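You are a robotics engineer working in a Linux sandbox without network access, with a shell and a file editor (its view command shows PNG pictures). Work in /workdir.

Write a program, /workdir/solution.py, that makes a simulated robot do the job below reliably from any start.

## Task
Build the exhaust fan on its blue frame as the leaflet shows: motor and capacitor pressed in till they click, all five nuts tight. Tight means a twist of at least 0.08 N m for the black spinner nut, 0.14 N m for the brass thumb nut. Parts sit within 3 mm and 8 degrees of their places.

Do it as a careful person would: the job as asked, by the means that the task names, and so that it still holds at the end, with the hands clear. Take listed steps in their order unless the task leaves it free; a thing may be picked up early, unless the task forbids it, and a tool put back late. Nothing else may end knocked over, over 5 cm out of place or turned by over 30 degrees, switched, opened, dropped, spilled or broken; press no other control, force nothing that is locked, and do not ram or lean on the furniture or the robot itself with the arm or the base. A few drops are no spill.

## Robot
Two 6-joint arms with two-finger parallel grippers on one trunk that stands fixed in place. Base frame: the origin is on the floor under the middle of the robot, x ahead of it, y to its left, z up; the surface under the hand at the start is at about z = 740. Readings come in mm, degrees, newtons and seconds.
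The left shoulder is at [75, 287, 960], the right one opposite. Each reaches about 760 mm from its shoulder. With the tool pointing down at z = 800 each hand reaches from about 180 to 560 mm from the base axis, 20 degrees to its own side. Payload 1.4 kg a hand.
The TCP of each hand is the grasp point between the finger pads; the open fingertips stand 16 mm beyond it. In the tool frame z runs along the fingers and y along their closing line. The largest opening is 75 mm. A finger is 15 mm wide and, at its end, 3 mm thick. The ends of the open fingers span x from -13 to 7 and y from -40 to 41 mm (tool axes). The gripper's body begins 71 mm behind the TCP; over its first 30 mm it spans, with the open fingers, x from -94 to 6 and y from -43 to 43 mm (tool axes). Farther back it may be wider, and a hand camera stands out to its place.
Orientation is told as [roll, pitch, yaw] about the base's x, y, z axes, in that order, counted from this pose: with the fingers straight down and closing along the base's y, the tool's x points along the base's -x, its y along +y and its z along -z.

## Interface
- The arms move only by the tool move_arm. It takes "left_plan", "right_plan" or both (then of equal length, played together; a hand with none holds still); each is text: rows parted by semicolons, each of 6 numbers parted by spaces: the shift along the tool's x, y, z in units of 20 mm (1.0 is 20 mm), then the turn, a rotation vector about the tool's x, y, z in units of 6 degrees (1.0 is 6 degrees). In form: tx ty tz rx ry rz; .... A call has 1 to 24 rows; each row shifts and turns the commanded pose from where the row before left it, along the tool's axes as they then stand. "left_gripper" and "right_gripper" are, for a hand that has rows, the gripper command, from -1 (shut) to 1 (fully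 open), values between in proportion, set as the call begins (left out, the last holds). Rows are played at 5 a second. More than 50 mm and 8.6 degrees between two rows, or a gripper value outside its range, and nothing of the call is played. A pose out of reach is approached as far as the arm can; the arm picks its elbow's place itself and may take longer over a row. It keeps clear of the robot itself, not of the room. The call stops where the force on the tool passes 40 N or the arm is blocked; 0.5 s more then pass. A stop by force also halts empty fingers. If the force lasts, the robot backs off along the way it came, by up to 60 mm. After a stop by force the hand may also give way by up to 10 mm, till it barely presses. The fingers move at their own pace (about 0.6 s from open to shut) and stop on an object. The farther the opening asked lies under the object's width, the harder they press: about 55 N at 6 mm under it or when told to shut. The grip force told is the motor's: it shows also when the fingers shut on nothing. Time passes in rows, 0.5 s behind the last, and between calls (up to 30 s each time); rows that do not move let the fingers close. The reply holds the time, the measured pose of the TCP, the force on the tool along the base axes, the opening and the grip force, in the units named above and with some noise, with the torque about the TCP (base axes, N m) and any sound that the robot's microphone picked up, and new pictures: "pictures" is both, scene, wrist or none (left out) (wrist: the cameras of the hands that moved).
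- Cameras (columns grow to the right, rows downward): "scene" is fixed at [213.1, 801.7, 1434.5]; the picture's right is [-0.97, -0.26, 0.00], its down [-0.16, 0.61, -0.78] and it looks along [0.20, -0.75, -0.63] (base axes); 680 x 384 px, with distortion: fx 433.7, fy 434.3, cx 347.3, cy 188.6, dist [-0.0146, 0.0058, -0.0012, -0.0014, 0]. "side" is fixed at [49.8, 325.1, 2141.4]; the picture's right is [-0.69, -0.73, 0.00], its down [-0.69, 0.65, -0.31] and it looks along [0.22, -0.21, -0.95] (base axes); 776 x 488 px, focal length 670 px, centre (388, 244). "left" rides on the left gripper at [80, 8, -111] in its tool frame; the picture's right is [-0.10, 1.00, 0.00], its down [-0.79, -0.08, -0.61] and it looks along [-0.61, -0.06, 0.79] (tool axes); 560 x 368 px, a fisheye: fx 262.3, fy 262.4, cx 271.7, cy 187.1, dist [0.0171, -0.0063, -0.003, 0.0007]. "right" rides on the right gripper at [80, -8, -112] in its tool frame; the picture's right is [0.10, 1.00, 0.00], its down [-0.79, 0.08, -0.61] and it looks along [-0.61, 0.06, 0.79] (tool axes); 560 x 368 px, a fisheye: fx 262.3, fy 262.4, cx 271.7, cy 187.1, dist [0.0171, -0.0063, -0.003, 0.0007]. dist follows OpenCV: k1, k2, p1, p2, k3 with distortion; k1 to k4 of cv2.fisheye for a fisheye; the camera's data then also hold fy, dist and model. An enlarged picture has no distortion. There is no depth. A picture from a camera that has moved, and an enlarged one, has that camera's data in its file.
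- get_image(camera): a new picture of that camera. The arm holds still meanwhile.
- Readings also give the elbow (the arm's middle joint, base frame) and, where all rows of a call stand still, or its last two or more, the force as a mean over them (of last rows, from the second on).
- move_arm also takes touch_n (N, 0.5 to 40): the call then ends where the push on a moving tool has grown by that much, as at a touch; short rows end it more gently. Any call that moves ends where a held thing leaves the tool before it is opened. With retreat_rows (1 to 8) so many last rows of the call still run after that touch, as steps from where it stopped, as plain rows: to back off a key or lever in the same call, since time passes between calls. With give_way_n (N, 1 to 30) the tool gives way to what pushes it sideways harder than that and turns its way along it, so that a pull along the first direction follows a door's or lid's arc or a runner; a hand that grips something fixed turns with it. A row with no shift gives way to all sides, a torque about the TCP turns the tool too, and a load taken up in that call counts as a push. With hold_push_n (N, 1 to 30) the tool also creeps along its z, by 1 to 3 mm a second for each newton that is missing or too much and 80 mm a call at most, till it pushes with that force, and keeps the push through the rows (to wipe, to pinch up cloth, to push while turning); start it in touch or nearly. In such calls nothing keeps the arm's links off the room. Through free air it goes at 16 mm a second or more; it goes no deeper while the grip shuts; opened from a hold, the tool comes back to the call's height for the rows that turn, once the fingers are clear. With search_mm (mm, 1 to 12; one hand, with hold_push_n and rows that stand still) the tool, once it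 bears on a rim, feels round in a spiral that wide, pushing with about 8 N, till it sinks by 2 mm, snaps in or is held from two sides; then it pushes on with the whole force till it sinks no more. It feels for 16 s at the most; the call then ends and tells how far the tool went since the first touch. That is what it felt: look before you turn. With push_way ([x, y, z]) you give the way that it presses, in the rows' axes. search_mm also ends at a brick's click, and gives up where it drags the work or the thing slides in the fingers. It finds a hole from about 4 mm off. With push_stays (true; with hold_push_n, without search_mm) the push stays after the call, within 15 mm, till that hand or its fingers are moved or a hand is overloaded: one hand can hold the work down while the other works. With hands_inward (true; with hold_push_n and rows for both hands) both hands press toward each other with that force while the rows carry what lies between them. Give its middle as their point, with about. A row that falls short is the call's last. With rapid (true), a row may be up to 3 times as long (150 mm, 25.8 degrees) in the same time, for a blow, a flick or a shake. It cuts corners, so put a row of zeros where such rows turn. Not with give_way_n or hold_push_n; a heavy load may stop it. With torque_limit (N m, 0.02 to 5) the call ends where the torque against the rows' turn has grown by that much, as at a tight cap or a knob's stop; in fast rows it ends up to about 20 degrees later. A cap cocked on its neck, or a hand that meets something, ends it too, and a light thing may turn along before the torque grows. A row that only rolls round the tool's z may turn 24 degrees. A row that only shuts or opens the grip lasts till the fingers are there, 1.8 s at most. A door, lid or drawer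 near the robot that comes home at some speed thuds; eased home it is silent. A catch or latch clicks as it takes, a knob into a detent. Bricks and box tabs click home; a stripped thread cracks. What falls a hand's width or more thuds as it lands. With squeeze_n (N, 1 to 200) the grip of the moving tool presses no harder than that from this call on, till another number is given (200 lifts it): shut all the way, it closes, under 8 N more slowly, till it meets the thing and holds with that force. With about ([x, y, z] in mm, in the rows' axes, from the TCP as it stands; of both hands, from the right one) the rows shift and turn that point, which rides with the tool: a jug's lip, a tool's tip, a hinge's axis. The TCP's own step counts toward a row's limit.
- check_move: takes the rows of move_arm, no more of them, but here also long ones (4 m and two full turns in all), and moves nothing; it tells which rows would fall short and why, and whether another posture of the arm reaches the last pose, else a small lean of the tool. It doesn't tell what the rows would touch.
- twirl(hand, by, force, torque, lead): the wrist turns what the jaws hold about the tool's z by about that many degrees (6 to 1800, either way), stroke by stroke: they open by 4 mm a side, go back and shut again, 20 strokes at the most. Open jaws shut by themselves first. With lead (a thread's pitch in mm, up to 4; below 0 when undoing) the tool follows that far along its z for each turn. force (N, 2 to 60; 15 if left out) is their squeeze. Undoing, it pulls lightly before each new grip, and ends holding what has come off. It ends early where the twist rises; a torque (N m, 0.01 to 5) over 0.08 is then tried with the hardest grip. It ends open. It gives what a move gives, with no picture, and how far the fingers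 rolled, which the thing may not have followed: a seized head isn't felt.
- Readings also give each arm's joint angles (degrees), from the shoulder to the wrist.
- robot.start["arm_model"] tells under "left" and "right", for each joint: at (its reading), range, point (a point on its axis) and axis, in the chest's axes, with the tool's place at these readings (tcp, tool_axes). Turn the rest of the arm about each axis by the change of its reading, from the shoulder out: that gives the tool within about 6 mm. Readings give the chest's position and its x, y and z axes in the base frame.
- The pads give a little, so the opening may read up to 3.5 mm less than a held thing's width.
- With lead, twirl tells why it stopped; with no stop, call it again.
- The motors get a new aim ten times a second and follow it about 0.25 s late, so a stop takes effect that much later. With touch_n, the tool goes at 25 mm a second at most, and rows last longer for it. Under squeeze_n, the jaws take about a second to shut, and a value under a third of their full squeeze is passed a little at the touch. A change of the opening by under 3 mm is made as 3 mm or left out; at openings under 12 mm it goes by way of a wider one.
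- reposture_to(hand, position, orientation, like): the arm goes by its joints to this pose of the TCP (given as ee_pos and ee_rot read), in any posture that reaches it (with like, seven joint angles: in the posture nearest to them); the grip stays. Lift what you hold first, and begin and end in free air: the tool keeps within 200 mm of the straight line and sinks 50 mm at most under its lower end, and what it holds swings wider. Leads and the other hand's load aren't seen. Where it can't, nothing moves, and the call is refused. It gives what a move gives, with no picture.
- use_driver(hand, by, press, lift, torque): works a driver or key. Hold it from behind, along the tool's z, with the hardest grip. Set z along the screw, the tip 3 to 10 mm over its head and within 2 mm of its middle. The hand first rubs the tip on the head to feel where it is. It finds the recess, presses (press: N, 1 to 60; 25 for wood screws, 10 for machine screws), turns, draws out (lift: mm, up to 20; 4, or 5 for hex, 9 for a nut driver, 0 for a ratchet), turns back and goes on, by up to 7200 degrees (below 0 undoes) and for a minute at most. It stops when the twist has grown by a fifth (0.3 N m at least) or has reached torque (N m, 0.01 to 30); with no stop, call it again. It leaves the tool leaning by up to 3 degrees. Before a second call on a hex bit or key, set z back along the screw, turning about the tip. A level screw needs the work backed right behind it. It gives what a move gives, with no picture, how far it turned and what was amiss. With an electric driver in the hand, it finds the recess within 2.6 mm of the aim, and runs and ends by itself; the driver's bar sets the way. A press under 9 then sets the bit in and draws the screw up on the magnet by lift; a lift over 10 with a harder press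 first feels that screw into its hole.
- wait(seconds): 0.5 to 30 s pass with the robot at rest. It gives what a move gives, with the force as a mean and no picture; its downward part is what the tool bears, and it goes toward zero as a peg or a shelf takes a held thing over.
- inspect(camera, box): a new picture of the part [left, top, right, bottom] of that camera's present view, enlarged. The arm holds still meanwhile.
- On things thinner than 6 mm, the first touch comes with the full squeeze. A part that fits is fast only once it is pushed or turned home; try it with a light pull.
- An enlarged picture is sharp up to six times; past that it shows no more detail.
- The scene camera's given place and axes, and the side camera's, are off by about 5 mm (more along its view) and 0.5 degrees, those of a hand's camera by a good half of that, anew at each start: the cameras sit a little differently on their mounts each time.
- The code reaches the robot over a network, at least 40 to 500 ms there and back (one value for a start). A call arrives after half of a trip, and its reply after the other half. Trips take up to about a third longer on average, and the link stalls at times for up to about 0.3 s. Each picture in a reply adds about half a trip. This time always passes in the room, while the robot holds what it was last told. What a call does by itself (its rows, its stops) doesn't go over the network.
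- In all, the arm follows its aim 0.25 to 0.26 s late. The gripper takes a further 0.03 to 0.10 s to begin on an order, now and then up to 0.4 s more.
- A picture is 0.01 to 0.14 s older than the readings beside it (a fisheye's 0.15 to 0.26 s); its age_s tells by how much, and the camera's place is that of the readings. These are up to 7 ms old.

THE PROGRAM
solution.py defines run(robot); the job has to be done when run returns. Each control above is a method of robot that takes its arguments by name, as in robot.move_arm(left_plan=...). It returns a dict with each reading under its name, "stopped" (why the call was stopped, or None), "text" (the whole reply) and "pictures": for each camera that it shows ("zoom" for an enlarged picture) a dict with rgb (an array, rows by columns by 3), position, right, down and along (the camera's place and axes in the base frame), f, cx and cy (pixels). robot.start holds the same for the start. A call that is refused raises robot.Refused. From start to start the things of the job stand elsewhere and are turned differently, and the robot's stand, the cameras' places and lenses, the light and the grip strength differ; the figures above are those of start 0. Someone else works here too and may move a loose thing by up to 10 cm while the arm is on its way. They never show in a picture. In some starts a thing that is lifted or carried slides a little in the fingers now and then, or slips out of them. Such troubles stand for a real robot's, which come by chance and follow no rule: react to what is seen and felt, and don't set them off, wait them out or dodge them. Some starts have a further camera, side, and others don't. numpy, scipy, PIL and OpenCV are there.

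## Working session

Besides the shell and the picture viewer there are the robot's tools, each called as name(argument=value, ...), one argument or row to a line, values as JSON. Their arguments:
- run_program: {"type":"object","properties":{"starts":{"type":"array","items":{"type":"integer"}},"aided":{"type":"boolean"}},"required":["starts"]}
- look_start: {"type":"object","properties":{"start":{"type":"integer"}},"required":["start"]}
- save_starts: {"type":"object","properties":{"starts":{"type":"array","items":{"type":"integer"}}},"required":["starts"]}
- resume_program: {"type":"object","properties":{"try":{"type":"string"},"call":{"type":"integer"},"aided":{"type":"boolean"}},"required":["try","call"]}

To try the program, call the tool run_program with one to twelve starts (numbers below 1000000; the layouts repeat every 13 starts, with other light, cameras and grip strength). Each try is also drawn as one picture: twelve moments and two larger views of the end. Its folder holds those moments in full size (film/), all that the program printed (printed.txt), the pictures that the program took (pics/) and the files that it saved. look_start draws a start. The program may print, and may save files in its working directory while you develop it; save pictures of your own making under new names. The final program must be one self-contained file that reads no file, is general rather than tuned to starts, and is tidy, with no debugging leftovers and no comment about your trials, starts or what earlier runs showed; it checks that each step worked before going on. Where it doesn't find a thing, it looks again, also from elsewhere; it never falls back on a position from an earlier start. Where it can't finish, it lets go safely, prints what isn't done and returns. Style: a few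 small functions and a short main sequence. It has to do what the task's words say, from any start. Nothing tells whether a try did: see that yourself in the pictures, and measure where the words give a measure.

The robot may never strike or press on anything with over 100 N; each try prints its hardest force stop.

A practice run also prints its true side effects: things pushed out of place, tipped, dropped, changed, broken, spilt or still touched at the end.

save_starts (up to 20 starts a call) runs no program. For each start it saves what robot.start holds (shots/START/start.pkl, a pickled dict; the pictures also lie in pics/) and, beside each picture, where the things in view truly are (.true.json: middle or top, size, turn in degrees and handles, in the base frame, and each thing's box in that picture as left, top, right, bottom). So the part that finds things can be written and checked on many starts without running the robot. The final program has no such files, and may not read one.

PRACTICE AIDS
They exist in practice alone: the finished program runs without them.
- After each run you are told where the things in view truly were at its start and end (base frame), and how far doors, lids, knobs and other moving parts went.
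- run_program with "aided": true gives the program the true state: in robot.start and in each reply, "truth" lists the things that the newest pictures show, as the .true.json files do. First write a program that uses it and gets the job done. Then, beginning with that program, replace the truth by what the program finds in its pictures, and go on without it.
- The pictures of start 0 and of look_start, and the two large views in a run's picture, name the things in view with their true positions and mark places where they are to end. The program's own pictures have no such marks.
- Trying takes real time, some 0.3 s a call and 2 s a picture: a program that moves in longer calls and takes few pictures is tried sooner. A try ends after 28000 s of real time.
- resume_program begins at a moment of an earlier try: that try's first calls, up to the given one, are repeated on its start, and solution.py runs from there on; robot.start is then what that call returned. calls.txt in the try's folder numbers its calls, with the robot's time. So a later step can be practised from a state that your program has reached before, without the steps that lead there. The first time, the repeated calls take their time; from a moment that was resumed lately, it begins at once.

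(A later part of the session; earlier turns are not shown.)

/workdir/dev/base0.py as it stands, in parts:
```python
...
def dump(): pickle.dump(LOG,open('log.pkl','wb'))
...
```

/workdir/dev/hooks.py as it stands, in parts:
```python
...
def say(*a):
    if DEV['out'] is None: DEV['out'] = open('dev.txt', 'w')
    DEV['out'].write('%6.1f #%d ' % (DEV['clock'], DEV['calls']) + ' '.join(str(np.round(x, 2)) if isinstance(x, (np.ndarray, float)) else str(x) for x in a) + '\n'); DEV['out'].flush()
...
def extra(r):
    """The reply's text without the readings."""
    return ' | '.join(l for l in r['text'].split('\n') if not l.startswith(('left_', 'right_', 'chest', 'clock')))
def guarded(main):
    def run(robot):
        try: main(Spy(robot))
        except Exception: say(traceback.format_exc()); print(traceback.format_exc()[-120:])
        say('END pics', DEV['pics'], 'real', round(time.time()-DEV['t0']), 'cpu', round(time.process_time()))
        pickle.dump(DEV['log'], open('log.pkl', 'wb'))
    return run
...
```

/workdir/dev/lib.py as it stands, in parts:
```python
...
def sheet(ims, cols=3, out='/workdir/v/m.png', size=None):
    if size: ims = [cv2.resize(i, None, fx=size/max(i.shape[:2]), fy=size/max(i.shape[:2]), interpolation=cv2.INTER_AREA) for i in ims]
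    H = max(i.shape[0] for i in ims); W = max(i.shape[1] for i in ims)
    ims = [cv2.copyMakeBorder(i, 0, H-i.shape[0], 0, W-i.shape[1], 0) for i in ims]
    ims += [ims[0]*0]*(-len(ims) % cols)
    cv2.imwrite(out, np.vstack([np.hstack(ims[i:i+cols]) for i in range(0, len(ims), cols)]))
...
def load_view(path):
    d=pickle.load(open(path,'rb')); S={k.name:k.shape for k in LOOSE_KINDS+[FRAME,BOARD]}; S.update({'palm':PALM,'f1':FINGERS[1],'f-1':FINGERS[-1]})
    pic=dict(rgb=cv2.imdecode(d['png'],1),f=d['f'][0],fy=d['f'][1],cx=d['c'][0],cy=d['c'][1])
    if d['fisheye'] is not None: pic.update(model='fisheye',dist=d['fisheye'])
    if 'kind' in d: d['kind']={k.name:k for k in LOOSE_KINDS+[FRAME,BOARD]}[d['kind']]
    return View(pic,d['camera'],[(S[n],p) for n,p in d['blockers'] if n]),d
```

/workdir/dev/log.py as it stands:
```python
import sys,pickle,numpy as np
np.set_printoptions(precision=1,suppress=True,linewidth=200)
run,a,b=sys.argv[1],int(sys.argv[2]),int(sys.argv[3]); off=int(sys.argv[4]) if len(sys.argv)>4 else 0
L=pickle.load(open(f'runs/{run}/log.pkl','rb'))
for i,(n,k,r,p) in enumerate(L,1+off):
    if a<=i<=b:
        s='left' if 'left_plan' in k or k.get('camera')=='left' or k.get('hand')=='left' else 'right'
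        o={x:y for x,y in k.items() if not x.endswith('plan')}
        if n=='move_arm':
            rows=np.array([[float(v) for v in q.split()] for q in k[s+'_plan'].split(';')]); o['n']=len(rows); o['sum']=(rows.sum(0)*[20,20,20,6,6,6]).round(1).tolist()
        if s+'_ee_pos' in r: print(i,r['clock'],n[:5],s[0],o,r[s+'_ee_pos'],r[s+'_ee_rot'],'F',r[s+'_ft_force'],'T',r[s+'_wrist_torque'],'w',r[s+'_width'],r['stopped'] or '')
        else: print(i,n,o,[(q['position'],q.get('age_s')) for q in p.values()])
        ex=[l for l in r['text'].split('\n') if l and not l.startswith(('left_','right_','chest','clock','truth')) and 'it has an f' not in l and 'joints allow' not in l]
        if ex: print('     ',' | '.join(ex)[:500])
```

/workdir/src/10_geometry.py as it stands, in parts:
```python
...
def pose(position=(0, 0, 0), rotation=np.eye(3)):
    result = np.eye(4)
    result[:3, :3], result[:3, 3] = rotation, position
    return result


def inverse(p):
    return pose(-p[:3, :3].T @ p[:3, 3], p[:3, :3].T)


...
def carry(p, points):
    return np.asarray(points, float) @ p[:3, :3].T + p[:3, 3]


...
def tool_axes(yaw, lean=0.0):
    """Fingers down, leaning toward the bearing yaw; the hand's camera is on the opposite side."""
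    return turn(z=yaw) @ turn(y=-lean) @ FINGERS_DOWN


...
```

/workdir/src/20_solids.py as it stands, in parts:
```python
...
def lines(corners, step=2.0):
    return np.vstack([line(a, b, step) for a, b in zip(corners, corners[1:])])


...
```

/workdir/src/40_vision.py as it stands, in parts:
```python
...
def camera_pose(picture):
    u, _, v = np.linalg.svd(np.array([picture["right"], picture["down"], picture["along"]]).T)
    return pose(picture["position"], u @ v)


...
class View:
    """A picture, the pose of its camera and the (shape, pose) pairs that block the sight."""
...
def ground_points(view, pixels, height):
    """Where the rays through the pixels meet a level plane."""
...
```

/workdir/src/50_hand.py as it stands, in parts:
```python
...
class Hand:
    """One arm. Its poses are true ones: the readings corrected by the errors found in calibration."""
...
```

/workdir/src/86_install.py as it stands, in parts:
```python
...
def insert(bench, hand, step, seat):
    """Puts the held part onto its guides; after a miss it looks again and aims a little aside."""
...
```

```bash
cd /workdir && cat src/86_install.py src/88_screw.py; cat dev/hooks.py exp/e8.py dev/lib.py dev/build.sh dev/t7.py
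```

```text
# ---------------------------------------------------------------- building parts in

@dataclass(eq=False)
class Step:
    kind: Kind
    seat: np.ndarray  # the part's pose in the frame's axes
    entry: float  # how far above its seat the part meets the rim or the tips that guide it
    guides: list  # where that happens, in the frame's axes
    leeway: float  # how far aside it still finds its way in
    snaps: bool = False
    screws: bool = False

    @property
    def stall(self):
        """How far above its seat a light push leaves the part."""
        return self.entry - LEAD_IN if self.screws else 4 * self.snaps


def on_shaft(kind, z, leeway, **rest):
    return Step(kind, pose(z * UP), SHAFT_TOP - z, [(0, 0, SHAFT_TOP)], leeway, **rest)


def on_studs(kind, z, studs, leeway, face=0.0, **rest):
    tips = [(*stud, STUD_TOP) for stud in studs]
    return Step(kind, pose((*np.mean(studs, 0), z)), STUD_TOP - z - face, tips, leeway, **rest)


STEPS = [Step(MOTOR, pose(5 * UP), 15.5, [(0, 0, 20.5), (0, -30, 20.5)], 2, snaps=True),
         Step(CAPACITOR, pose((*SMALL_CUP, 5)), 13.5, [(*SMALL_CUP, 18.5)], 1.7, snaps=True),
         on_shaft(COLLAR, 44, 2), on_shaft(ROTOR, 56, 1.8), on_shaft(SPINNER, 86, 1.1, screws=True),
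         *(on_studs(SPACER, 5, [stud], 1.8) for stud in STUDS),
         on_studs(DUCT, 51, STUDS, 1.4, face=30), on_studs(GUARD, 84, STUDS, 1.2),
         *(on_studs(NUT, 87, [stud], 1.1, screws=True) for stud in STUDS)]
LEAD_IN, PITCH = 5.0, 1.0
WIND_UP = np.array([0.5, 0, 0, 0, -1.1, 1.4])  # the joints that a descent hardly moves start it from this far aside
TRIALS = [(0, 0, 0), (0, 0, 0), (1, 0, 0), (-1, 0, 0), (0, 1, 0.5), (0, -1, -0.5), (0, 0, 0), (0, 0, 0.7), (0, 0, -0.7),
          (1.8, 0, 0), (-1.8, 0, 0), (0, 0, 0)]  # aside from where the camera sees the place: along x, along y, about z


def over_seat(bench, hand, seat, height):
    """The tool pose that has the held part so high above its seat."""
    return bench.frame.place @ raised(seat, height) @ inverse(hand.load.held)


def height_over(bench, hand, seat):
    hand.check_load()
    return (inverse(bench.frame.place @ seat) @ hand.tool @ hand.load.held)[2, 3]


def refit(shape, guess, views, reach, swing, doubt):
    """Fits a big upright shape that may have been shifted by reach and turned by swing."""
    best = fit(shape, guess, views, doubt, 12)
    if best[1] < 0.65:
        for start in slide(shape, [guess @ spun(yaw) for yaw in range(-swing, swing + 1, 3)], views[0], reach)[:4]:
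            best = max(best, fit(shape, start, views, doubt, 10), key=lambda result: result[1])
    return best


def follow_frame(bench, hand, views, reach=10, swing=9):
    """Notes the frame's pose; once the duct hides most of it, by way of the duct. Tells how well it showed."""
    def unhide(*things):
        for view in views:
            view.blockers = hand.view_blockers() + bench.blockers(*things)

    frame, spinner, duct = bench.frame, bench.built_in(SPINNER), bench.built_in(DUCT)
    shape, doubt = FRAME_WITH_SPINNER if spinner else FRAME.shape, [4, 4, 2, 0.5, 0.5, 3]
    if duct:
        unhide(frame, duct)
        place, share = refit(DUCT.shape, duct.place, views, reach, swing, doubt)
        bench.put(frame, place @ inverse(duct.seat) if share > 0.4 else frame.place)
        unhide(frame)
        place = fit(FRAME.shape, frame.place, views, [1.5, 1.5, 0.15, 0.05, 0.05, 0.7], 9)[0]
    else:
        unhide(frame, spinner)
        if len(views[0].edges_of(FRAME.shape, frame.place)) < 90:  # too little of it shows to tell height and turn
            doubt, swing = [3, 3, 0.4, 0.15, 0.15, 0.25], 0
        place, share = refit(shape, frame.place, views, reach, swing, doubt)
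    if share < 0.4:
        raise Trouble("the frame is not where it was")
    bench.put(frame, place)
    return share


def sight_work(bench, hand, step):
    """Looks at the held part and its place together, and notes the poses of both."""
    hand.check_load()
    whole = hand.zoom(bench.frame.points[::5])
    close = hand.zoom(np.vstack([load_points(hand), around(carry(bench.frame.place, step.guides), 6)]))
    sight_load(hand, close)
    follow_frame(bench, hand, [whole, close])


def run_in(hand, tool, height, trail):
    """Comes steadily down to the pose from a height above it. Every joint is made to slide the same way each time,
    so that it trails its aim by about the same angle."""
    path = np.array([hand.joints(raised(tool, up)) for up in np.linspace(height, 0, int(height / 2.2) + 1)])
    path = np.vstack([path[0], path]) + trail
    path[:3] += np.outer([1, 1, 0.4], WIND_UP)
    hand.play(path)
    hand.check_load()


def rehearse(hand, tool, trails):
    """Runs in to a pose in free air, and adds to the list by how much the joints trailed."""
    trail = np.mean(trails[-4:], 0) if trails else joints_for(hand.side, hand.aim) - hand.angles
    run_in(hand, tool, 8, trail)
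    trails.append(trail + hand.joints(tool) - hand.angles)


def lower(bench, hand, step, seat):
    """Lowers the held part along its guides. Tells if it went in as far as a light push takes it."""
    for _ in range(3):
        if not step.stall + 2 < height_over(bench, hand, seat) < step.entry - 3:
            break
        hand.shift((step.stall - 2.5 - height_over(bench, hand, seat)) * UP, 5, touch_n=13)
    return height_over(bench, hand, seat) < step.stall + 2


def insert(bench, hand, step, seat):
    """Puts the held part onto its guides; after a miss it looks again and aims a little aside."""
    def at(gap):
        return over_seat(bench, hand, seat, step.entry + gap)

    if step.kind.pinch_aside:  # the part is so wide that it has to be held aside for a sight of the frame
        travel(hand, hover(hand, at(30) @ pose(hand.load.held[:3, 3] * [0, 1.4, 0])))
        follow_frame(bench, hand, [hand.zoom(bench.frame.points[::5])])
    travel(hand, at(28))
    sight_work(bench, hand, step)
    trails = []
    rehearse(hand, at(13), trails)
    for x, y, z in TRIALS:
        rehearse(hand, at(13), trails)
        sight_work(bench, hand, step)
        aside = np.r_[hand.tool[:2, :2] @ (x, y), 0, 0, 0, z * (len(step.guides) > 1)] * step.leeway
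        run_in(hand, moved(at(-6.5) @ hand.load.held, aside) @ inverse(hand.load.held), 22, np.mean(trails[-4:], 0))
        if lower(bench, hand, step, seat):
            return
        hand.shift((step.entry + 13 - height_over(bench, hand, seat) - hand.strain[2]) * UP, 6)
    raise Trouble("the %s does not go in" % step.kind.name)


def press_home(bench, hand, seat):
    for _ in range(10):
        if hand.clicked or hand.force[2] > 32 or hand.shift(-3 * UP, 4):
            break
    if not hand.clicked and height_over(bench, hand, seat) > 0:
        raise Trouble("the %s did not click home" % hand.load.kind.name)


# ---------------------------------------------------------------- screwing a nut down

ROLL = 110  # a stroke runs from this angle before the middle of the wrist's roll to as far beyond
SNUG, TIGHT, FIRM = 0.15, 0.32, 0.25  # N m: the rise that ends a stroke; readings that show a nut to be tight
NUT_IN_FINGERS = pose((0, 0, FINGERTIP + 4.5), FINGERS_DOWN)


def mid_roll(hand, place):
    """The nut's pose, spun to where the wrist that holds it is at the middle of its roll."""
    for _ in range(3):
        place = place @ spun(hand.joints(place @ inverse(hand.load.held))[5])
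    return place


def rolled(hand, middle):
    return -bearing((inverse(middle) @ hand.tool @ hand.load.held)[:, 0])


def roll_pose(hand, middle, angle):
    return middle @ spun(-angle) @ inverse(hand.load.held)


def sweep(hand, middle, start, end, speed, **options):
    """Sets the grip and rolls about the nut's axis, by speed degrees a row."""
    angles = np.linspace(start, end, int(abs(end - start) / speed) + 2)
    path = np.array([hand.joints(roll_pose(hand, middle, angle)) for angle in angles])
    rows = path[1:] + FRICTION_TRAIL * np.tanh(np.diff(path, axis=0) / 0.1)
    return hand.play([joints_for(hand.side, hand.aim), *rows], rapid=True, **options)


def swing_back(hand, place):
    """Opens the fingers and takes them back to the start of a stroke, centred on the nut. Gives the roll's middle."""
    hand.load.held = NUT_IN_FINGERS
    middle = mid_roll(hand, place)
    sweep(hand, middle, rolled(hand, middle), -ROLL, 20, opening=hand.load.kind.width + 17)
    aim = hand.aim
    hand.settle(roll_pose(hand, middle, rolled(hand, middle)), 2.5, 2)
    hand.aim = aim  # the correction then stays in the strokes that follow
    return middle


def proves_tight(hand, middle):
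    """Turns on in small steps while the twist is watched; at worst the frame turns along."""
    for angle in range(-ROLL, 20 - ROLL, 4):
        sweep(hand, raised(middle, -2), angle, angle + 4, 2.1, opening=0)
        hand.check_load()
        if hand.twist > TIGHT:
            return True
    return hand.twist > FIRM


def screw_down(bench, hand, step, seat):
    foot = pose((*(hand.tool @ hand.load.held)[:2, 3], (bench.frame.place @ seat)[2, 3]))
    middle, to_go, snug = mid_roll(hand, raised(foot, step.stall)), 360 * step.stall / PITCH, False
    for _ in range(int(to_go / (2 * ROLL)) + 8):
        if snug and proves_tight(hand, middle):
            return
        start = rolled(hand, middle)
        snug = sweep(hand, middle, start, ROLL, 16 if to_go > 400 else 6, opening=0, torque_limit=SNUG)
        hand.check_load()
        to_go -= rolled(hand, middle) - start
        middle = swing_back(hand, raised(foot, max(to_go, 0) * PITCH / 360))
    raise Trouble("the %s does not get tight" % step.kind.name)


# ---------------------------------------------------------------- one step of the leaflet

def awkwardness(bench, step, hand, tools):
    """Costs for grips that turn the camera from the frame, and for those that cannot roll all round a nut."""
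    behind = ((bench.frame.place[:3, 3] - tools[..., :3, 3]) * tools[..., :3, 0])[..., :2].sum(-1)
    stiff = (tools[..., 2, 2] > -0.999) | (hand.joints(tools)[..., 2].min(-1, keepdims=True) < JOINT_LOW[2] + 4)
    return 0.04 * np.maximum(behind + 30, 0) + NEVER * step.screws * stiff


def install(bench, step):
    part = min(bench.loose(step.kind), key=lambda part: norm(part.middle - bench.frame.middle))
    goal = bench.frame.place @ step.seat
    plan = fetch(bench, part, [goal], step.kind.symmetry, rise=step.entry + 20, dislike=partial(awkwardness, bench, step))
    hand, seat = plan.hand, step.seat @ inverse(goal) @ plan.goal
    hand.clicked = False
    insert(bench, hand, step, seat)
    if step.snaps:
        press_home(bench, hand, seat)
    if step.screws:
        screw_down(bench, hand, step, seat)
    let_go(bench, hand, plan.opening)
    part.seat = seat
    bench.put(bench.frame, bench.frame.place)
    hand.shift(45 * UP)
    follow_frame(bench, hand, [hand.zoom(around(bench.frame.points[::5], 15))], 20, 21)


# ================================================================ DEV HOOKS (not in the final file)
import pickle, time, traceback, os
np.set_printoptions(precision=2, suppress=True, linewidth=220)
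DEV = dict(log=[], n=0, out=None, clock=0, truth=None, t0=time.time(), pics=0, calls=0)
def say(*a):
    if DEV['out'] is None: DEV['out'] = open('dev.txt', 'w')
    DEV['out'].write('%6.1f #%d ' % (DEV['clock'], DEV['calls']) + ' '.join(str(np.round(x, 2)) if isinstance(x, (np.ndarray, float)) else str(x) for x in a) + '\n'); DEV['out'].flush()
def overlay(view, items, gamma=0.7):
    im = (255*(view.rgb[..., ::-1]/255.)**gamma).astype(np.uint8).copy()
    for k, (shape, place) in enumerate(items):
        e = view.edges_of(shape, place)
        if len(e):
            for u in view.pixels(carry(place, e[:, :3])):
                cv2.circle(im, tuple((u*16).astype(int)), 12, [(0,255,0),(255,0,255),(0,255,255),(255,255,0)][k%4], -1, cv2.LINE_AA, 4)
    return im
def snap(view, items=(), tag=''):
    cv2.imwrite('o%04d_%s.jpg' % (DEV['calls'], tag), overlay(view, items), [1, 88])
class Spy:
    def __init__(self, robot): self._r = robot; self.start = robot.start; self.Refused = robot.Refused; DEV['truth'] = robot.start.get('truth')
    def __getattr__(self, name):
        def f(**k):
            r = getattr(self._r, name)(**k); DEV['calls'] += 1
            DEV['clock'] = r.get('clock', DEV['clock']); DEV['pics'] += len(r.get('pictures') or {})
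            if r.get('truth'): DEV['truth'] = r['truth']
            DEV['log'].append((name, k, {a: b for a, b in r.items() if a != 'pictures'}, {a: {x: y for x, y in b.items() if x != 'rgb'} for a, b in (r.get('pictures') or {}).items()}))
            if r.get('stopped'): say('STOPPED', name, r['stopped'])
            return r
        return f
def truth(word):
    return [t for t in DEV['truth'] if word in t['name']]
def extra(r):
    """The reply's text without the readings."""
    return ' | '.join(l for l in r['text'].split('\n') if not l.startswith(('left_', 'right_', 'chest', 'clock')))
def guarded(main):
    def run(robot):
        try: main(Spy(robot))
        except Exception: say(traceback.format_exc()); print(traceback.format_exc()[-120:])
        say('END pics', DEV['pics'], 'real', round(time.time()-DEV['t0']), 'cpu', round(time.process_time()))
        pickle.dump(DEV['log'], open('log.pkl', 'wb'))
    return run
KIND_WORDS = {'rotor': ROTOR, 'guard': GUARD, 'duct': DUCT, 'motor': MOTOR, 'spacer': SPACER, 'capacitor': CAPACITOR, 'spinner': SPINNER, 'thumb': NUT, 'collar': COLLAR}
ALL_KINDS = {k.name: k for k in LOOSE_KINDS + [FRAME, BOARD]}
def pp(p):
    return '[%.1f %.1f %.1f|t%.1f b%.0f y%.1f]' % (*p[:3, 3], angle_between(p[:3, 2], UP), bearing(p[:3, 2]), bearing(p[:3, 0]))
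def checkpoint(bench, tag):
    def part(p): return None if p is None else (p.kind.name, {k: v for k, v in vars(p).items() if k != 'kind'})
    hands = [dict({k: v for k, v in vars(h).items() if k not in ('robot', 'reply', 'load', 'lens')}, lens=dict(h.lens, rgb=h.lens['rgb'].shape)) for h in bench.hands]
    state = dict(hands=hands, frame=part(bench.frame), board=part(bench.board), parts=[part(p) for p in bench.parts], bare=np.packbits(bench.bare), calls=DEV['calls'],
                 reply={k: v for k, v in max((h.reply for h in bench.hands), key=lambda r: r['clock']).items() if k not in ('pictures', 'truth')})
    pickle.dump(state, open('ck_%d_%s.pkl' % (DEV['calls'], tag), 'wb')); say('CHECKPOINT', tag)
def restore(robot, state):
    def part(p): return None if p is None else Part(ALL_KINDS[p[0]], **p[1])
    hands = []
    for d in state['hands']:
        h = Hand.__new__(Hand); vars(h).update(d); h.robot = robot; h.reply = state['reply']; h.load = None; h.at_rest = False; h.clicked = False; h.lens = dict(h.lens, rgb=np.zeros(h.lens['rgb'], np.uint8)); hands.append(h); h.angles = d.get('angles', joints_for(h.side, h.reading))
    bench = Bench(hands, None); bench.frame = part(state['frame']); bench.board = part(state['board']); bench.parts = [part(p) for p in state['parts']]
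    for p in bench.parts:
        if p.held is not None: min(hands, key=lambda h: abs(h.opening - p.kind.width) + norm(h.tool[:3, 3] - bench.frame.middle) / 20).load = p
    bench.bare = np.unpackbits(state['bare'])[:CELLS[0]*CELLS[1]].reshape(CELLS) > 0; DEV['calls'] = state['calls']
    return bench
def embedded():
    import base64, zlib
    return pickle.loads(zlib.decompress(base64.b85decode(CK))) if 'CK' in globals() else None
def traced(name, show):
    inner = globals()[name]
    def f(*a, **k):
        r = inner(*a, **k); show(r, *a, **k); return r
    globals()[name] = f
def show_plan(p, *a, **k):
    t = p.part.place @ p.grip; u = p.goal @ p.grip
    say('PLAN', p.part.kind.name, p.hand.side, 'final' if p.final else 'via', pp(p.part.place), '->', pp(p.goal), 'w', p.width, 'lean %.0f -> %.0f' % (angle_between(t[:3, 2], -UP), angle_between(u[:3, 2], -UP)), 'j', p.hand.joints(t).round(), p.hand.joints(u).round())
traced('plan_move', show_plan)
def keep_view(view, tag, **more):
    names = {id(k.shape): n for n, k in ALL_KINDS.items()}; names.update({id(PALM): 'palm', id(FINGERS[1]): 'f1', id(FINGERS[-1]): 'f-1'})
    pickle.dump(dict(png=cv2.imencode('.png', view.rgb)[1], f=view.focal, c=view.centre, fisheye=view.fisheye, camera=view.camera, blockers=[(names.get(id(s)), p) for s, p in view.blockers], **more), open('v%04d_%s.pkl' % (DEV['calls'], tag), 'wb'))
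def show_examine(r, kind, view, guesses, *a):
    say('  examine', kind.name, 'mark %.2f' % r[1], None if r[0] is None else pp(r[0]), '' if r[0] is None or len(guesses) > 1 else 'moved %s' % change_to(r[0], guesses[0]).round(1))
    if r[1] < DEV.get('keep', 0.62): keep_view(view, 'ex', kind=kind.name, guesses=guesses, args=a, result=r)
    if DEV.get('snaps', 1): snap(view, [(kind.shape, guesses[0] if r[0] is None else r[0])], kind.name.split()[0])
traced('examine', show_examine)
def show_load(r, hand, view):
    if r < DEV.get('keep', 0.62): keep_view(view, 'load', kind=hand.load.kind.name, tool=hand.tool, held=hand.load.held, opening=hand.opening, mount=hand.mount)
    if DEV.get('snaps', 1): v = copy(view); v.blockers = hand_shapes(hand.tool, hand.opening); snap(v, [(hand.load.shape, hand.tool @ hand.load.held)], 'load')
traced('sight_load', show_load)
traced('sight_load', lambda r, hand, view: say('  load share %.2f' % r, 'held', hand.load.held[:3, 3], turn_of(hand.load.held @ np.diag([-1, 1, -1, 1])), 'width', hand.opening))
traced('pick', lambda r, bench, plan: r and say('  picked', plan.part.kind.name, 'width', plan.hand.opening, 'force', plan.hand.force, 'held', plan.part.held[:3, 3], 'nominal', inverse(plan.grip)[:3, 3]))
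def truth_bench(robot, hands, F):
    """A bench from the true state, with lying parts looked at."""
    bench = Bench(hands, F); T = []
    for h in hands: park(h)
    robot.get_image(camera='scene'); lists = [robot.start['truth'], DEV['truth']]
    for h in hands:
        look(h, (380, 200 if h.side == 'left' else -200, TABLE), 380); h.wide_view(); lists.append(DEV['truth']); park(h)
    for t in sum(map(list, lists), []):
        if not any(t['name'] == u['name'] and norm(np.subtract(t['centre'], u['centre'])) < 8 for u in T): T.append(t)
    shift = (F[:3, 3] - [t for t in T if 'frame' in t['name']][0]['centre']) * [1, 1, 0]
    for t in T:
        k = [KIND_WORDS[w] for w in KIND_WORDS if w in t['name']]
        if not k: continue
        k = k[0]; c = np.array(t['centre']) + shift
        place = pose((*c[:2], t['foot_top_z'][0]), turn(z=t['yaw']))
        if t['tilt'] > 20:
            h = hands[int(c[1] < 0)]; look(h, c, 230); v = h.zoom(around(c[None], k.shape.reach + 20))
            place, _ = examine(k, v, list(resting_poses(k, v, min((b.mean(0) for b in blobs(v.colours[k.colour])[:3]), key=lambda m: norm(m - v.pixels(c)[0])), TABLE)), 20 if k is MOTOR else 14); park(h)
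        bench.parts.append(Part(k, place))
    row = np.array([p.place[:3, 3] for p in bench.loose(SPACER)])
    bench.board = Part(BOARD, pose((row[:, 0].mean() - 45, row[:, 1].mean(), TABLE)))
    bench.bare = (GROUND[..., 0] > row[:, 0].mean() - 165) & (GROUND[..., 0] < 620) & (abs(GROUND[..., 1]) < 350)
    return bench

_sink = Hand.sink_to
def sink_traced(self, tool, *a, **k):
    n = DEV['calls']; _sink(self, tool, *a, **k); say('  sink', DEV['calls'] - n, 'left', change_to(tool, self.tool))
Hand.sink_to = sink_traced

def rel(bench, hand, seat):
    p = inverse(bench.frame.place @ seat) @ hand.tool @ hand.load.held
    return 'rel %s %s F %s strain %s w %.1f' % (p[:3, 3].round(1), turn_of(p).round(1), hand.force, hand.strain[:3].round(1), hand.opening)
def brief(*words):
    return [(t['centre'], t['yaw'], t['tilt']) for w in words for t in (truth(w) if DEV['truth'] else []) if w == 'frame' or t['centre'][2] > 765]
_lower = lower
def lower(bench, hand, step, seat):
    say('  RAN IN', step.kind.name, 'entry', step.entry, rel(bench, hand, seat)); r = _lower(bench, hand, step, seat); say('  LOWER', 'in' if r else 'MISS', rel(bench, hand, seat), 'clicked' * hand.clicked); return r
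_follow = follow_frame
def follow_frame(bench, hand, views, *a):
    old = bench.frame.place
    try: r = _follow(bench, hand, views, *a)
    except Trouble:
        keep_view(views[0], 'frame', frame=old); snap(views[0], [(FRAME.shape, old)], 'lost'); raise
    say('  frame share %.2f' % r, 'moved', change_to(bench.frame.place, old).round(1), pp(bench.frame.place), brief('frame'))
    if r < 0.55: keep_view(views[0], 'frame', frame=old)
    if DEV.get('snaps', 1):
        for k, v in enumerate(views): snap(v, [(FRAME_WITH_SPINNER if bench.built_in(SPINNER) else FRAME.shape, bench.frame.place)], 'frame%d' % k)
    return r
traced('press_home', lambda r, bench, hand, seat: say('  PRESSED', hand.clicked, rel(bench, hand, seat)))
def show_sweep(r, hand, middle, start, end, speed, **o):
    if end > start: p = inverse(middle) @ hand.tool @ hand.load.held; say('    sweep %.0f->%.0f v%.0f' % (start, rolled(hand, middle), speed), p[:3, 3].round(1), 'Tz', hand.twist, 'w', hand.opening, 'STOP' * bool(r), hand.reply.get('heard') or '')
traced('sweep', show_sweep)
traced('install', lambda r, bench, step: say('INSTALLED', step.kind.name, brief(step.kind.name.split()[0], 'frame')))
traced('rehearse', lambda r, hand, tool, trails: say('  rehearse off', change_to(hand.tool, tool).round(1), 'trail', trails[-1]))
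def show_back(r, hand, place):
    hand.robot.get_image(camera=hand.side); t=truth('frame')[0]; nuts=[(u['centre'],u['yaw']) for u in truth('thumb') if u['centre'][2]>800]
    say('      back', (inverse(r)@hand.tool@hand.load.held)[:3,3].round(1), t['centre'], t['yaw'], nuts[-1:])
traced('swing_back', show_back)
def main(robot):
    bench=restore(robot,embedded())
    for k in range(len(bench.built),len(STEPS)):
        install(bench,STEPS[k]); checkpoint(bench,'s%d'%k)
        if k==11: break
run=guarded(main)
"""Loads src/*.py into this namespace (dev only) and adds drawing helpers."""
import glob as _g, pickle, os, sys, time
for _f in sorted(_g.glob('/workdir/src/*.py')): exec(compile(open(_f).read(), _f, 'exec'))
np.set_printoptions(precision=2, suppress=True, linewidth=200)
def overlay(view, items, sc=1, gamma=0.7):
    im = (255*(view.rgb[..., ::-1]/255.)**gamma).astype(np.uint8)
    im = cv2.resize(im, None, fx=sc, fy=sc, interpolation=cv2.INTER_CUBIC)
    for k, (shape, place) in enumerate(items):
        e = view.edges_of(shape, place)
        if len(e):
            for u in view.pixels(carry(place, e[:, :3])):
                cv2.circle(im, tuple((((u+.5)*sc-.5)*16).astype(int)), 12, [(0,255,0),(255,0,255),(0,255,255),(255,255,0)][k%4], -1, cv2.LINE_AA, 4)
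    return im
def sheet(ims, cols=3, out='/workdir/v/m.png', size=None):
    if size: ims = [cv2.resize(i, None, fx=size/max(i.shape[:2]), fy=size/max(i.shape[:2]), interpolation=cv2.INTER_AREA) for i in ims]
    H = max(i.shape[0] for i in ims); W = max(i.shape[1] for i in ims)
    ims = [cv2.copyMakeBorder(i, 0, H-i.shape[0], 0, W-i.shape[1], 0) for i in ims]
    ims += [ims[0]*0]*(-len(ims) % cols)
    cv2.imwrite(out, np.vstack([np.hstack(ims[i:i+cols]) for i in range(0, len(ims), cols)]))
def label(im, s, y=14):
    cv2.putText(im, str(s), (3, y), 0, .5, (0, 0, 0), 3); cv2.putText(im, str(s), (3, y), 0, .5, (0, 255, 255), 1); return im
def load_ck(path):
    src=open('/workdir/dev/hooks.py').read(); g=globals()
    a=src.index('def restore'); b=src.index('def embedded')
    g['ALL_KINDS']={k.name:k for k in LOOSE_KINDS+[FRAME,BOARD]}; g['DEV']={}
    exec(src[a:b],g); a=src.index('def pp'); exec(src[a:src.index('def checkpoint')],g)
    return g['restore'](None,pickle.load(open(path,'rb')))
def load_view(path):
    d=pickle.load(open(path,'rb')); S={k.name:k.shape for k in LOOSE_KINDS+[FRAME,BOARD]}; S.update({'palm':PALM,'f1':FINGERS[1],'f-1':FINGERS[-1]})
    pic=dict(rgb=cv2.imdecode(d['png'],1),f=d['f'][0],fy=d['f'][1],cx=d['c'][0],cy=d['c'][1])
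    if d['fisheye'] is not None: pic.update(model='fisheye',dist=d['fisheye'])
    if 'kind' in d: d['kind']={k.name:k for k in LOOSE_KINDS+[FRAME,BOARD]}[d['kind']]
    return View(pic,d['camera'],[(S[n],p) for n,p in d['blockers'] if n]),d
#!/bin/bash
# usage: dev/build.sh [experiment.py [checkpoint.pkl]]   (no argument: the plain final file)
cd /workdir
if [ -z "$1" ]; then cat src/*.py > solution.py; else cat src/*.py dev/hooks.py "$1" > solution.py; fi
if [ -n "$2" ]; then python3 -c "
import base64,zlib,sys
print('CK=%r'%base64.b85encode(zlib.compress(open(sys.argv[1],'rb').read())))" "$2" >> solution.py; fi
python3 -m py_compile solution.py && wc -l solution.py
import sys,glob; sys.path.insert(0,'/workdir/dev')
from lib import *
ims=[]
for f in sys.argv[1:]:
    v,d=load_view(f); t=time.time(); P,q=examine(d['kind'],v,d['guesses'],*d['args']); print(f,d['kind'].name,'was %.2f now %.2f'%(d['result'][1],q),None if P is None else (P[:3,3],P[:3,2],P[:3,1]),'%.1fs'%(time.time()-t))
    ims.append(label(overlay(v,[(d['kind'].shape,d['guesses'][0] if P is None else P)]),f[-24:-4]+' %.2f'%q))
sheet(ims,min(4,len(ims)),size=400 if len(ims)>2 else None)
```

```bash
cd /workdir && python3 dev/t7.py runs/033_start0/v0623_ex.pkl
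```

```text
runs/033_start0/v0623_ex.pkl thumb nut was 0.01 now 0.01 (array([ 212.37, -141.93,  740.  ]), array([ 0., -0.,  1.]), array([ 0.16, -0.99, -0.  ])) 0.1s
```

View /workdir/v/m.png

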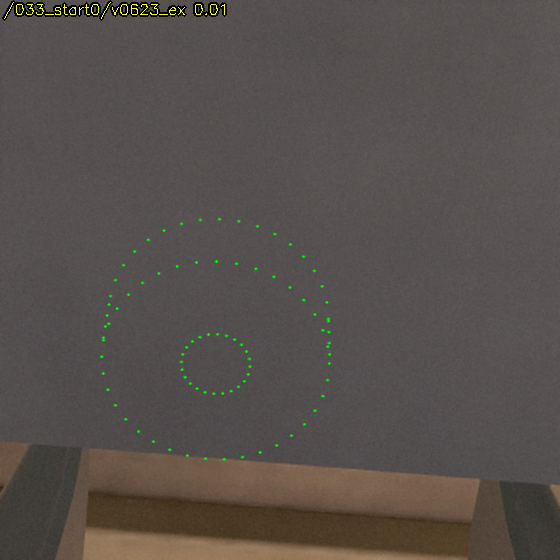

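```bash
cd /workdir && ls runs/033_start0/film | tail -4; python3 - <<'E'
import sys; sys.path.insert(0,'dev')
from lib import *
v,d=load_view('runs/033_start0/v0623_ex.pkl'); print(v.camera, v.focal)
import glob,json
for t in json.load(open(glob.glob('shots/0/pics/*scene*.true.json')[0])) if 0 else []: pass
f=glob.glob('shots/0/**/*.true.json',recursive=True); print(f)
for g in f:
    T=json.load(open(g)); T=T if isinstance(T,list) else T.get('things',T)
    for t in T:
        if 'thumb' in t['name']: print(g[-20:],t['name'],t['centre'])
E
tail -8 runs/033_start0/calls.txt | cut -c1-200
```

```text
08_892s.png
09_892s.png
10_906s.png
11_906s.png
[[  -0.11    0.79    0.61  122.54]
 [   0.99    0.08    0.06 -143.84]
 [   0.      0.61   -0.79  906.94]
 [   0.      0.      0.      1.  ]] [1759.7 1759.7]
['shots/0/pics/000_side.true.json', 'shots/0/pics/000_scene.true.json', 'shots/0/pics/000_right.true.json', 'shots/0/pics/000_left.true.json']
s/000_side.true.json brass thumb nut [238.0, -323.0, 747.0]
s/000_side.true.json brass thumb nut [490.0, -210.0, 747.0]
s/000_side.true.json brass thumb nut [286.0, -319.0, 747.0]
s/000_side.true.json brass thumb nut [213.0, -138.0, 747.0]
/000_scene.true.json brass thumb nut [238.0, -323.0, 747.0]
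/000_scene.true.json brass thumb nut [490.0, -210.0, 747.0]
/000_scene.true.json brass thumb nut [286.0, -319.0, 747.0]
/000_scene.true.json brass thumb nut [213.0, -138.0, 747.0]
/000_right.true.json brass thumb nut [238.0, -323.0, 747.0]
/000_right.true.json brass thumb nut [490.0, -210.0, 747.0]
/000_right.true.json brass thumb nut [286.0, -319.0, 747.0]
/000_right.true.json brass thumb nut [213.0, -138.0, 747.0]
s/000_left.true.json brass thumb nut [238.0, -323.0, 747.0]
s/000_left.true.json brass thumb nut [490.0, -210.0, 747.0]
s/000_left.true.json brass thumb nut [286.0, -319.0, 747.0]
s/000_left.true.json brass thumb nut [213.0, -138.0, 747.0]
616 892.2 s move_arm
617 893.4 s wait
618 893.4 s inspect
619 899.2 s move_arm
620 903.9 s move_arm
621 904.7 s move_arm
622 905.7 s wait
623 905.8 s inspect
```

View /workdir/start0/pics/000_side.png

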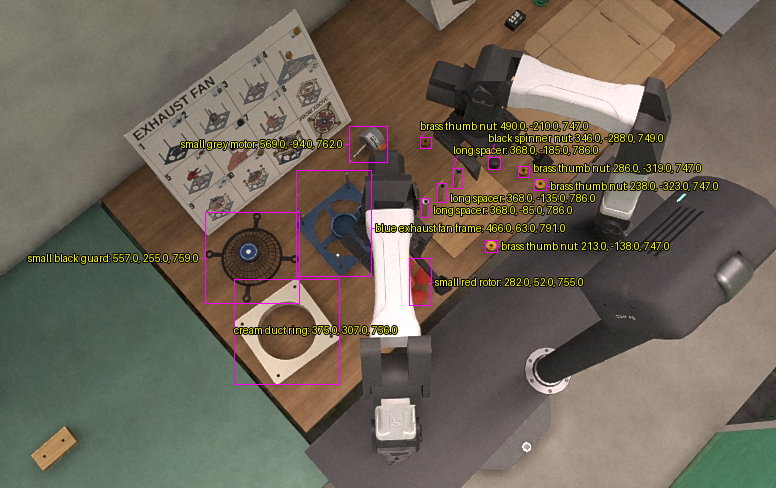

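```bash
cd /workdir && python3 - <<'E'
import sys; sys.path.insert(0,'dev')
from lib import *
ims=[]
for s in (0,2):
    d=pickle.load(open(f'shots/{s}/start.pkl','rb'))
    p=d['pictures']['scene']; im=(255*(p['rgb'][...,::-1]/255.)**0.7).astype(np.uint8); ims.append(cv2.resize(im,None,fx=1.3,fy=1.3))
    print(s,d['chest position'] if 'chest position' in d else None,[k for k in d['pictures']])
sheet(ims,1)
v,d=load_view('runs/033_start0/v0623_ex.pkl'); print(v.centre)
for px in ((0,442),(559,484)):
    print([ground_points(v,px,z)[0].round(1) for z in (893,880,860)])
E
```

```text
0 [-0.1, 0.0, 960.0] ['scene', 'right', 'left', 'side']
2 [0.1, -0.1, 960.1] ['scene', 'right', 'left', 'side']
[292.  587.5]
[array([ 131.8, -145.6,  893. ]), array([ 140.5, -147.3,  880. ]), array([ 153.9, -149.8,  860. ])]
[array([ 131.8, -140.3,  893. ]), array([ 140.4, -137. ,  880. ]), array([ 153.6, -131.9,  860. ])]
```

View /workdir/v/m.png

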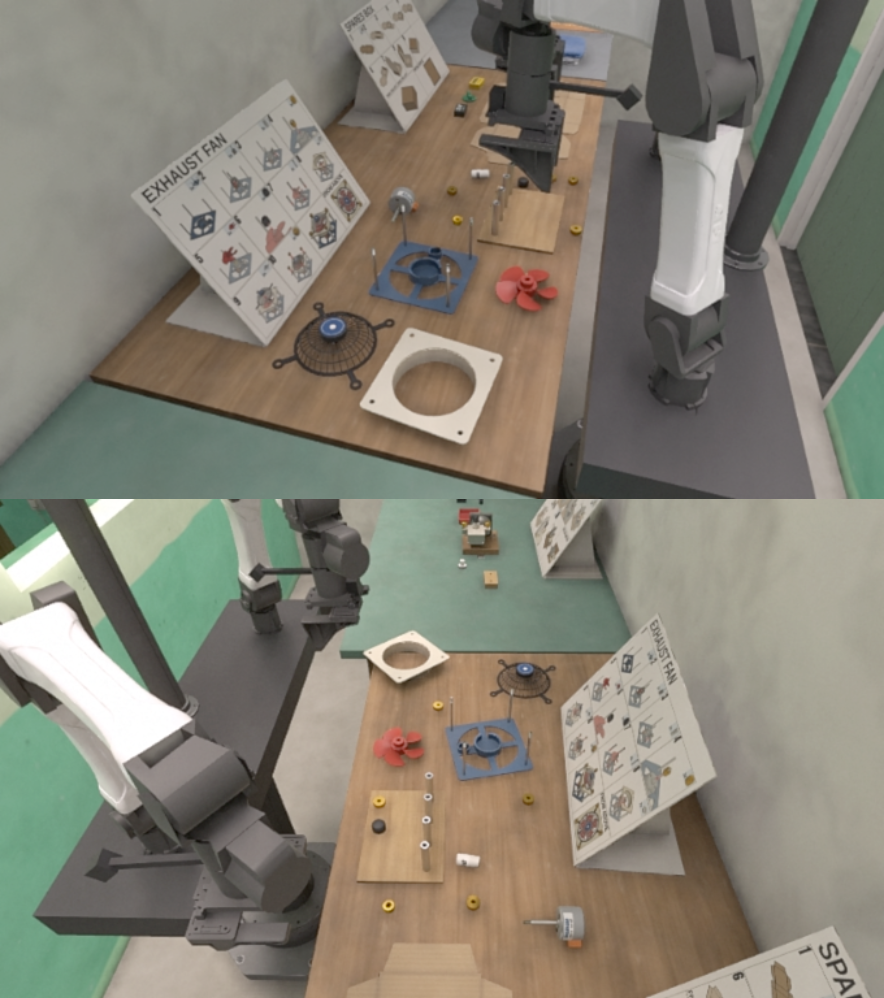

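```bash
cd /workdir && python3 - <<'E'
import sys; sys.path.insert(0,'dev')
from lib import *
ims=[]
for s,cams in ((0,('scene','side')),(2,('scene','side'))):
    d=pickle.load(open(f'shots/{s}/start.pkl','rb'))
    for c in cams:
        p=d['pictures'][c]; im=(255*(p['rgb'][...,::-1]/255.)**0.6).astype(np.uint8).copy()
        C=camera_pose(p); K=np.array([[p['f'],0,p['cx']],[0,p.get('fy',p['f']),p['cy']],[0,0,1]]); D=np.array(p.get('dist') or [0]*5,float)
        for z,col in ((893,(0,255,0)),(853,(0,0,255))):
            pts=lines([(-160,-440,z),(132,-440,z),(132,440,z),(-160,440,z),(-160,-440,z)],12)[:,:3]
            u=cv2.projectPoints(carry(inverse(C),pts),np.zeros(3),np.zeros(3),K,D)[0][:,0]
            for q in u: cv2.circle(im,tuple((q*16).astype(int)),10,col,-1,cv2.LINE_AA,4)
        ims.append(im)
sheet(ims,2,size=680)
E
```

```text
Traceback (most recent call last):
  File "<stdin>", line 8, in <module>
ValueError: The truth value of an array with more than one element is ambiguous. Use a.any() or a.all()
```

View /workdir/v/m.png

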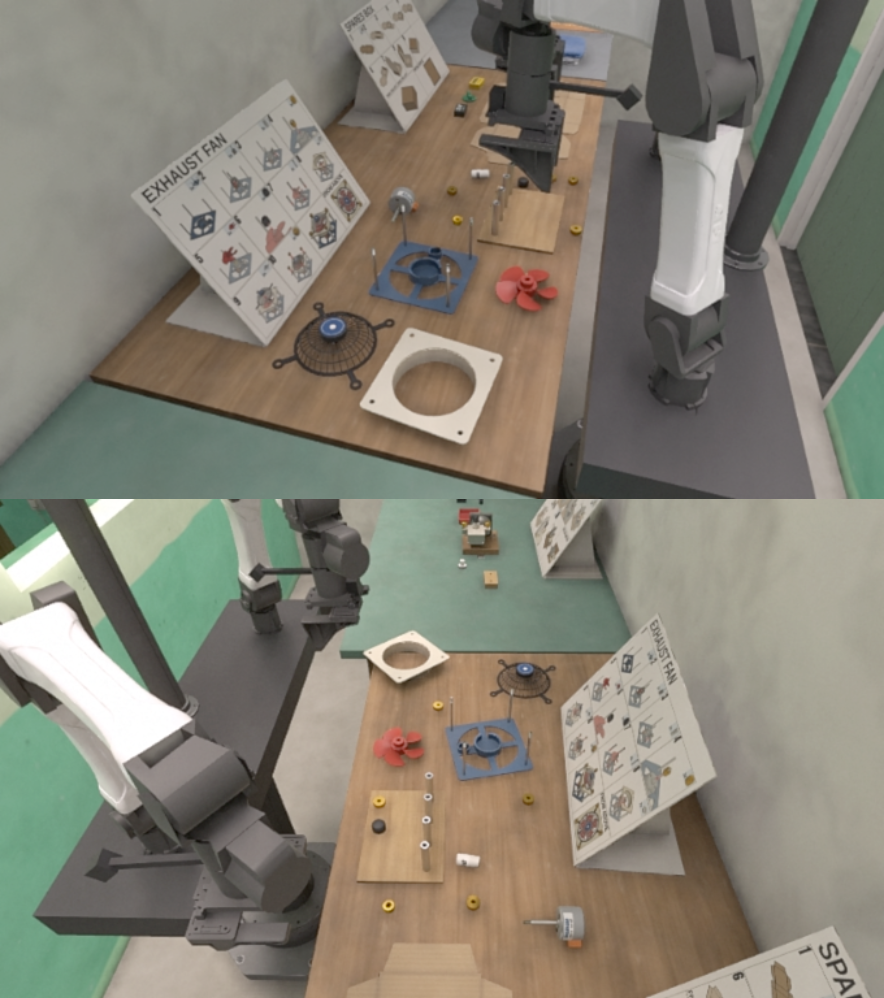

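```bash
cd /workdir && cat > /tmp/pl.py <<'E'
import sys; sys.path.insert(0,'dev')
from lib import *
ims=[]
for s,cams in ((0,('scene','side')),(2,('scene','side'))):
    d=pickle.load(open(f'shots/{s}/start.pkl','rb'))
    for c in cams:
        p=d['pictures'][c]; im=(255*(p['rgb'][...,::-1]/255.)**0.6).astype(np.uint8).copy()
        C=camera_pose(p); K=np.array([[p['f'],0,p['cx']],[0,p.get('fy',p['f']),p['cy']],[0,0,1]]); D=np.array(p['dist'] if p.get('dist') is not None else [0]*5,float)
        for z,col in ((893,(0,255,0)),(853,(0,0,255))):
            pts=lines([(-160,-440,z),(132,-440,z),(132,440,z),(-160,440,z),(-160,-440,z)],16)[:,:3]
            u=cv2.projectPoints(carry(inverse(C),pts),np.zeros(3),np.zeros(3),K,D)[0][:,0]
            for q in u: cv2.circle(im,tuple((q*16).astype(int)),10,col,-1,cv2.LINE_AA,4)
        ims.append(im)
sheet(ims,2,size=620)
E
python3 /tmp/pl.py && echo ok
```

```text
ok
```

View /workdir/v/m.png

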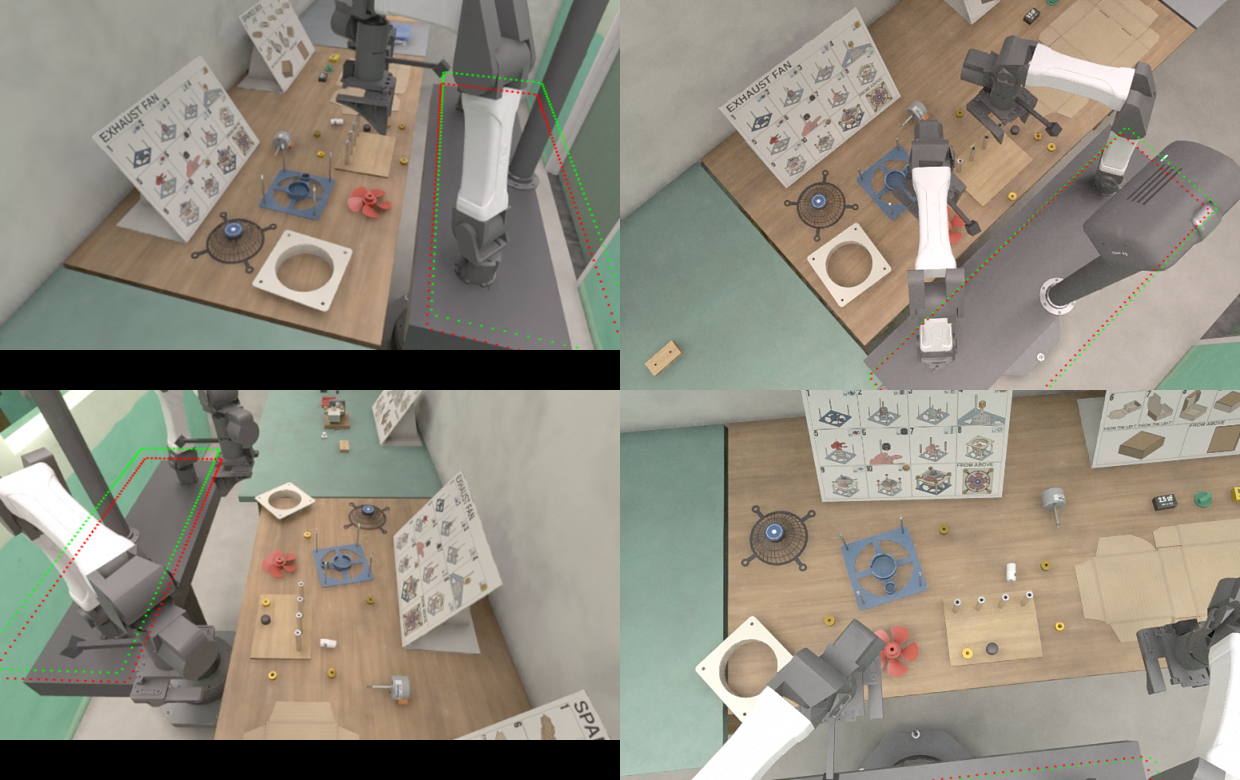

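```bash
cd /workdir && python3 - <<'E'
import sys; sys.path.insert(0,'dev')
from lib import *
def V(s,c):
    p=dict(pickle.load(open(f'shots/{s}/start.pkl','rb'))['pictures'][c]); return View(p,camera_pose(p))
for s,c,pts,k in ((2,'side',[(1138-620,740.5-390),(850-620,774-390)],776/620),(0,'side',[(864-620,358)],776/620),(0,'scene',[(580/1.3,463/1.3),(617/1.3,122/1.3)],1),(2,'scene',[(35/1.3,(917-499)/1.3),(188/1.3,(920-499)/1.3)],1)):
    v=V(s,c)
    for p in pts: print(s,c,[ground_points(v,np.array(p)*k,z)[0].round() for z in (880,860,840)])
E
python3 dev/log.py runs/033_start0 619 623 520 | cut -c1-330
```

```text
2 side [array([ 162., -422.,  880.]), array([ 160., -430.,  860.]), array([ 159., -437.,  840.])]
2 side [array([159.,  97., 880.]), array([158., 100., 860.]), array([156., 103., 840.])]
0 side [array([166., 420., 880.]), array([168., 422., 860.]), array([169., 423., 840.])]
0 scene [array([165., 458., 880.]), array([163., 446., 860.]), array([162., 433., 840.])]
0 scene [array([ 160., -356.,  880.]), array([ 158., -398.,  860.]), array([ 156., -440.,  840.])]
2 scene [array([ -52., -460.,  880.]), array([ -69., -451.,  860.]), array([ -87., -442.,  840.])]
2 scene [array([ 158., -458.,  880.]), array([ 147., -449.,  860.]), array([ 136., -440.,  840.])]Traceback (most recent call last):
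  File "/workdir/dev/log.py", line 4, in <module>
    L=pickle.load(open(f'runs/{run}/log.pkl','rb'))
                  ~~~~^^^^^^^^^^^^^^^^^^^^^^^^^^^^
FileNotFoundError: [Errno 2] No such file or directory: 'runs/runs/033_start0/log.pkl'
```

```bash
cd /workdir && cat > exp/e9.py <<'E'
def main(robot):
    hand=Hand(robot,'right'); out=[]
    for y in (-140,-320):
        for yaw in (0,30,60,90,120,-60,-90):
            for lean in (0,-20,20):
                path=[pose((330,y,900),tool_axes(yaw,lean))]+[pose((x,y,750),tool_axes(yaw,lean)) for x in range(310,175,-6)]
                path=[hand.aim]+path
                try: r=robot.check_move(right_plan=';'.join(map(row_text,path,path[1:]))); t=extra(r)
                except Exception as e: t='EXC '+str(e)
                out.append((y,yaw,lean,t))
    pickle.dump(out,open('chk.pkl','wb')); say({k:v for k,v in r.items() if k not in ('pictures','text')}.keys())
run=guarded(main)
E
dev/build.sh exp/e9.py
```

```text
1840 solution.py
```

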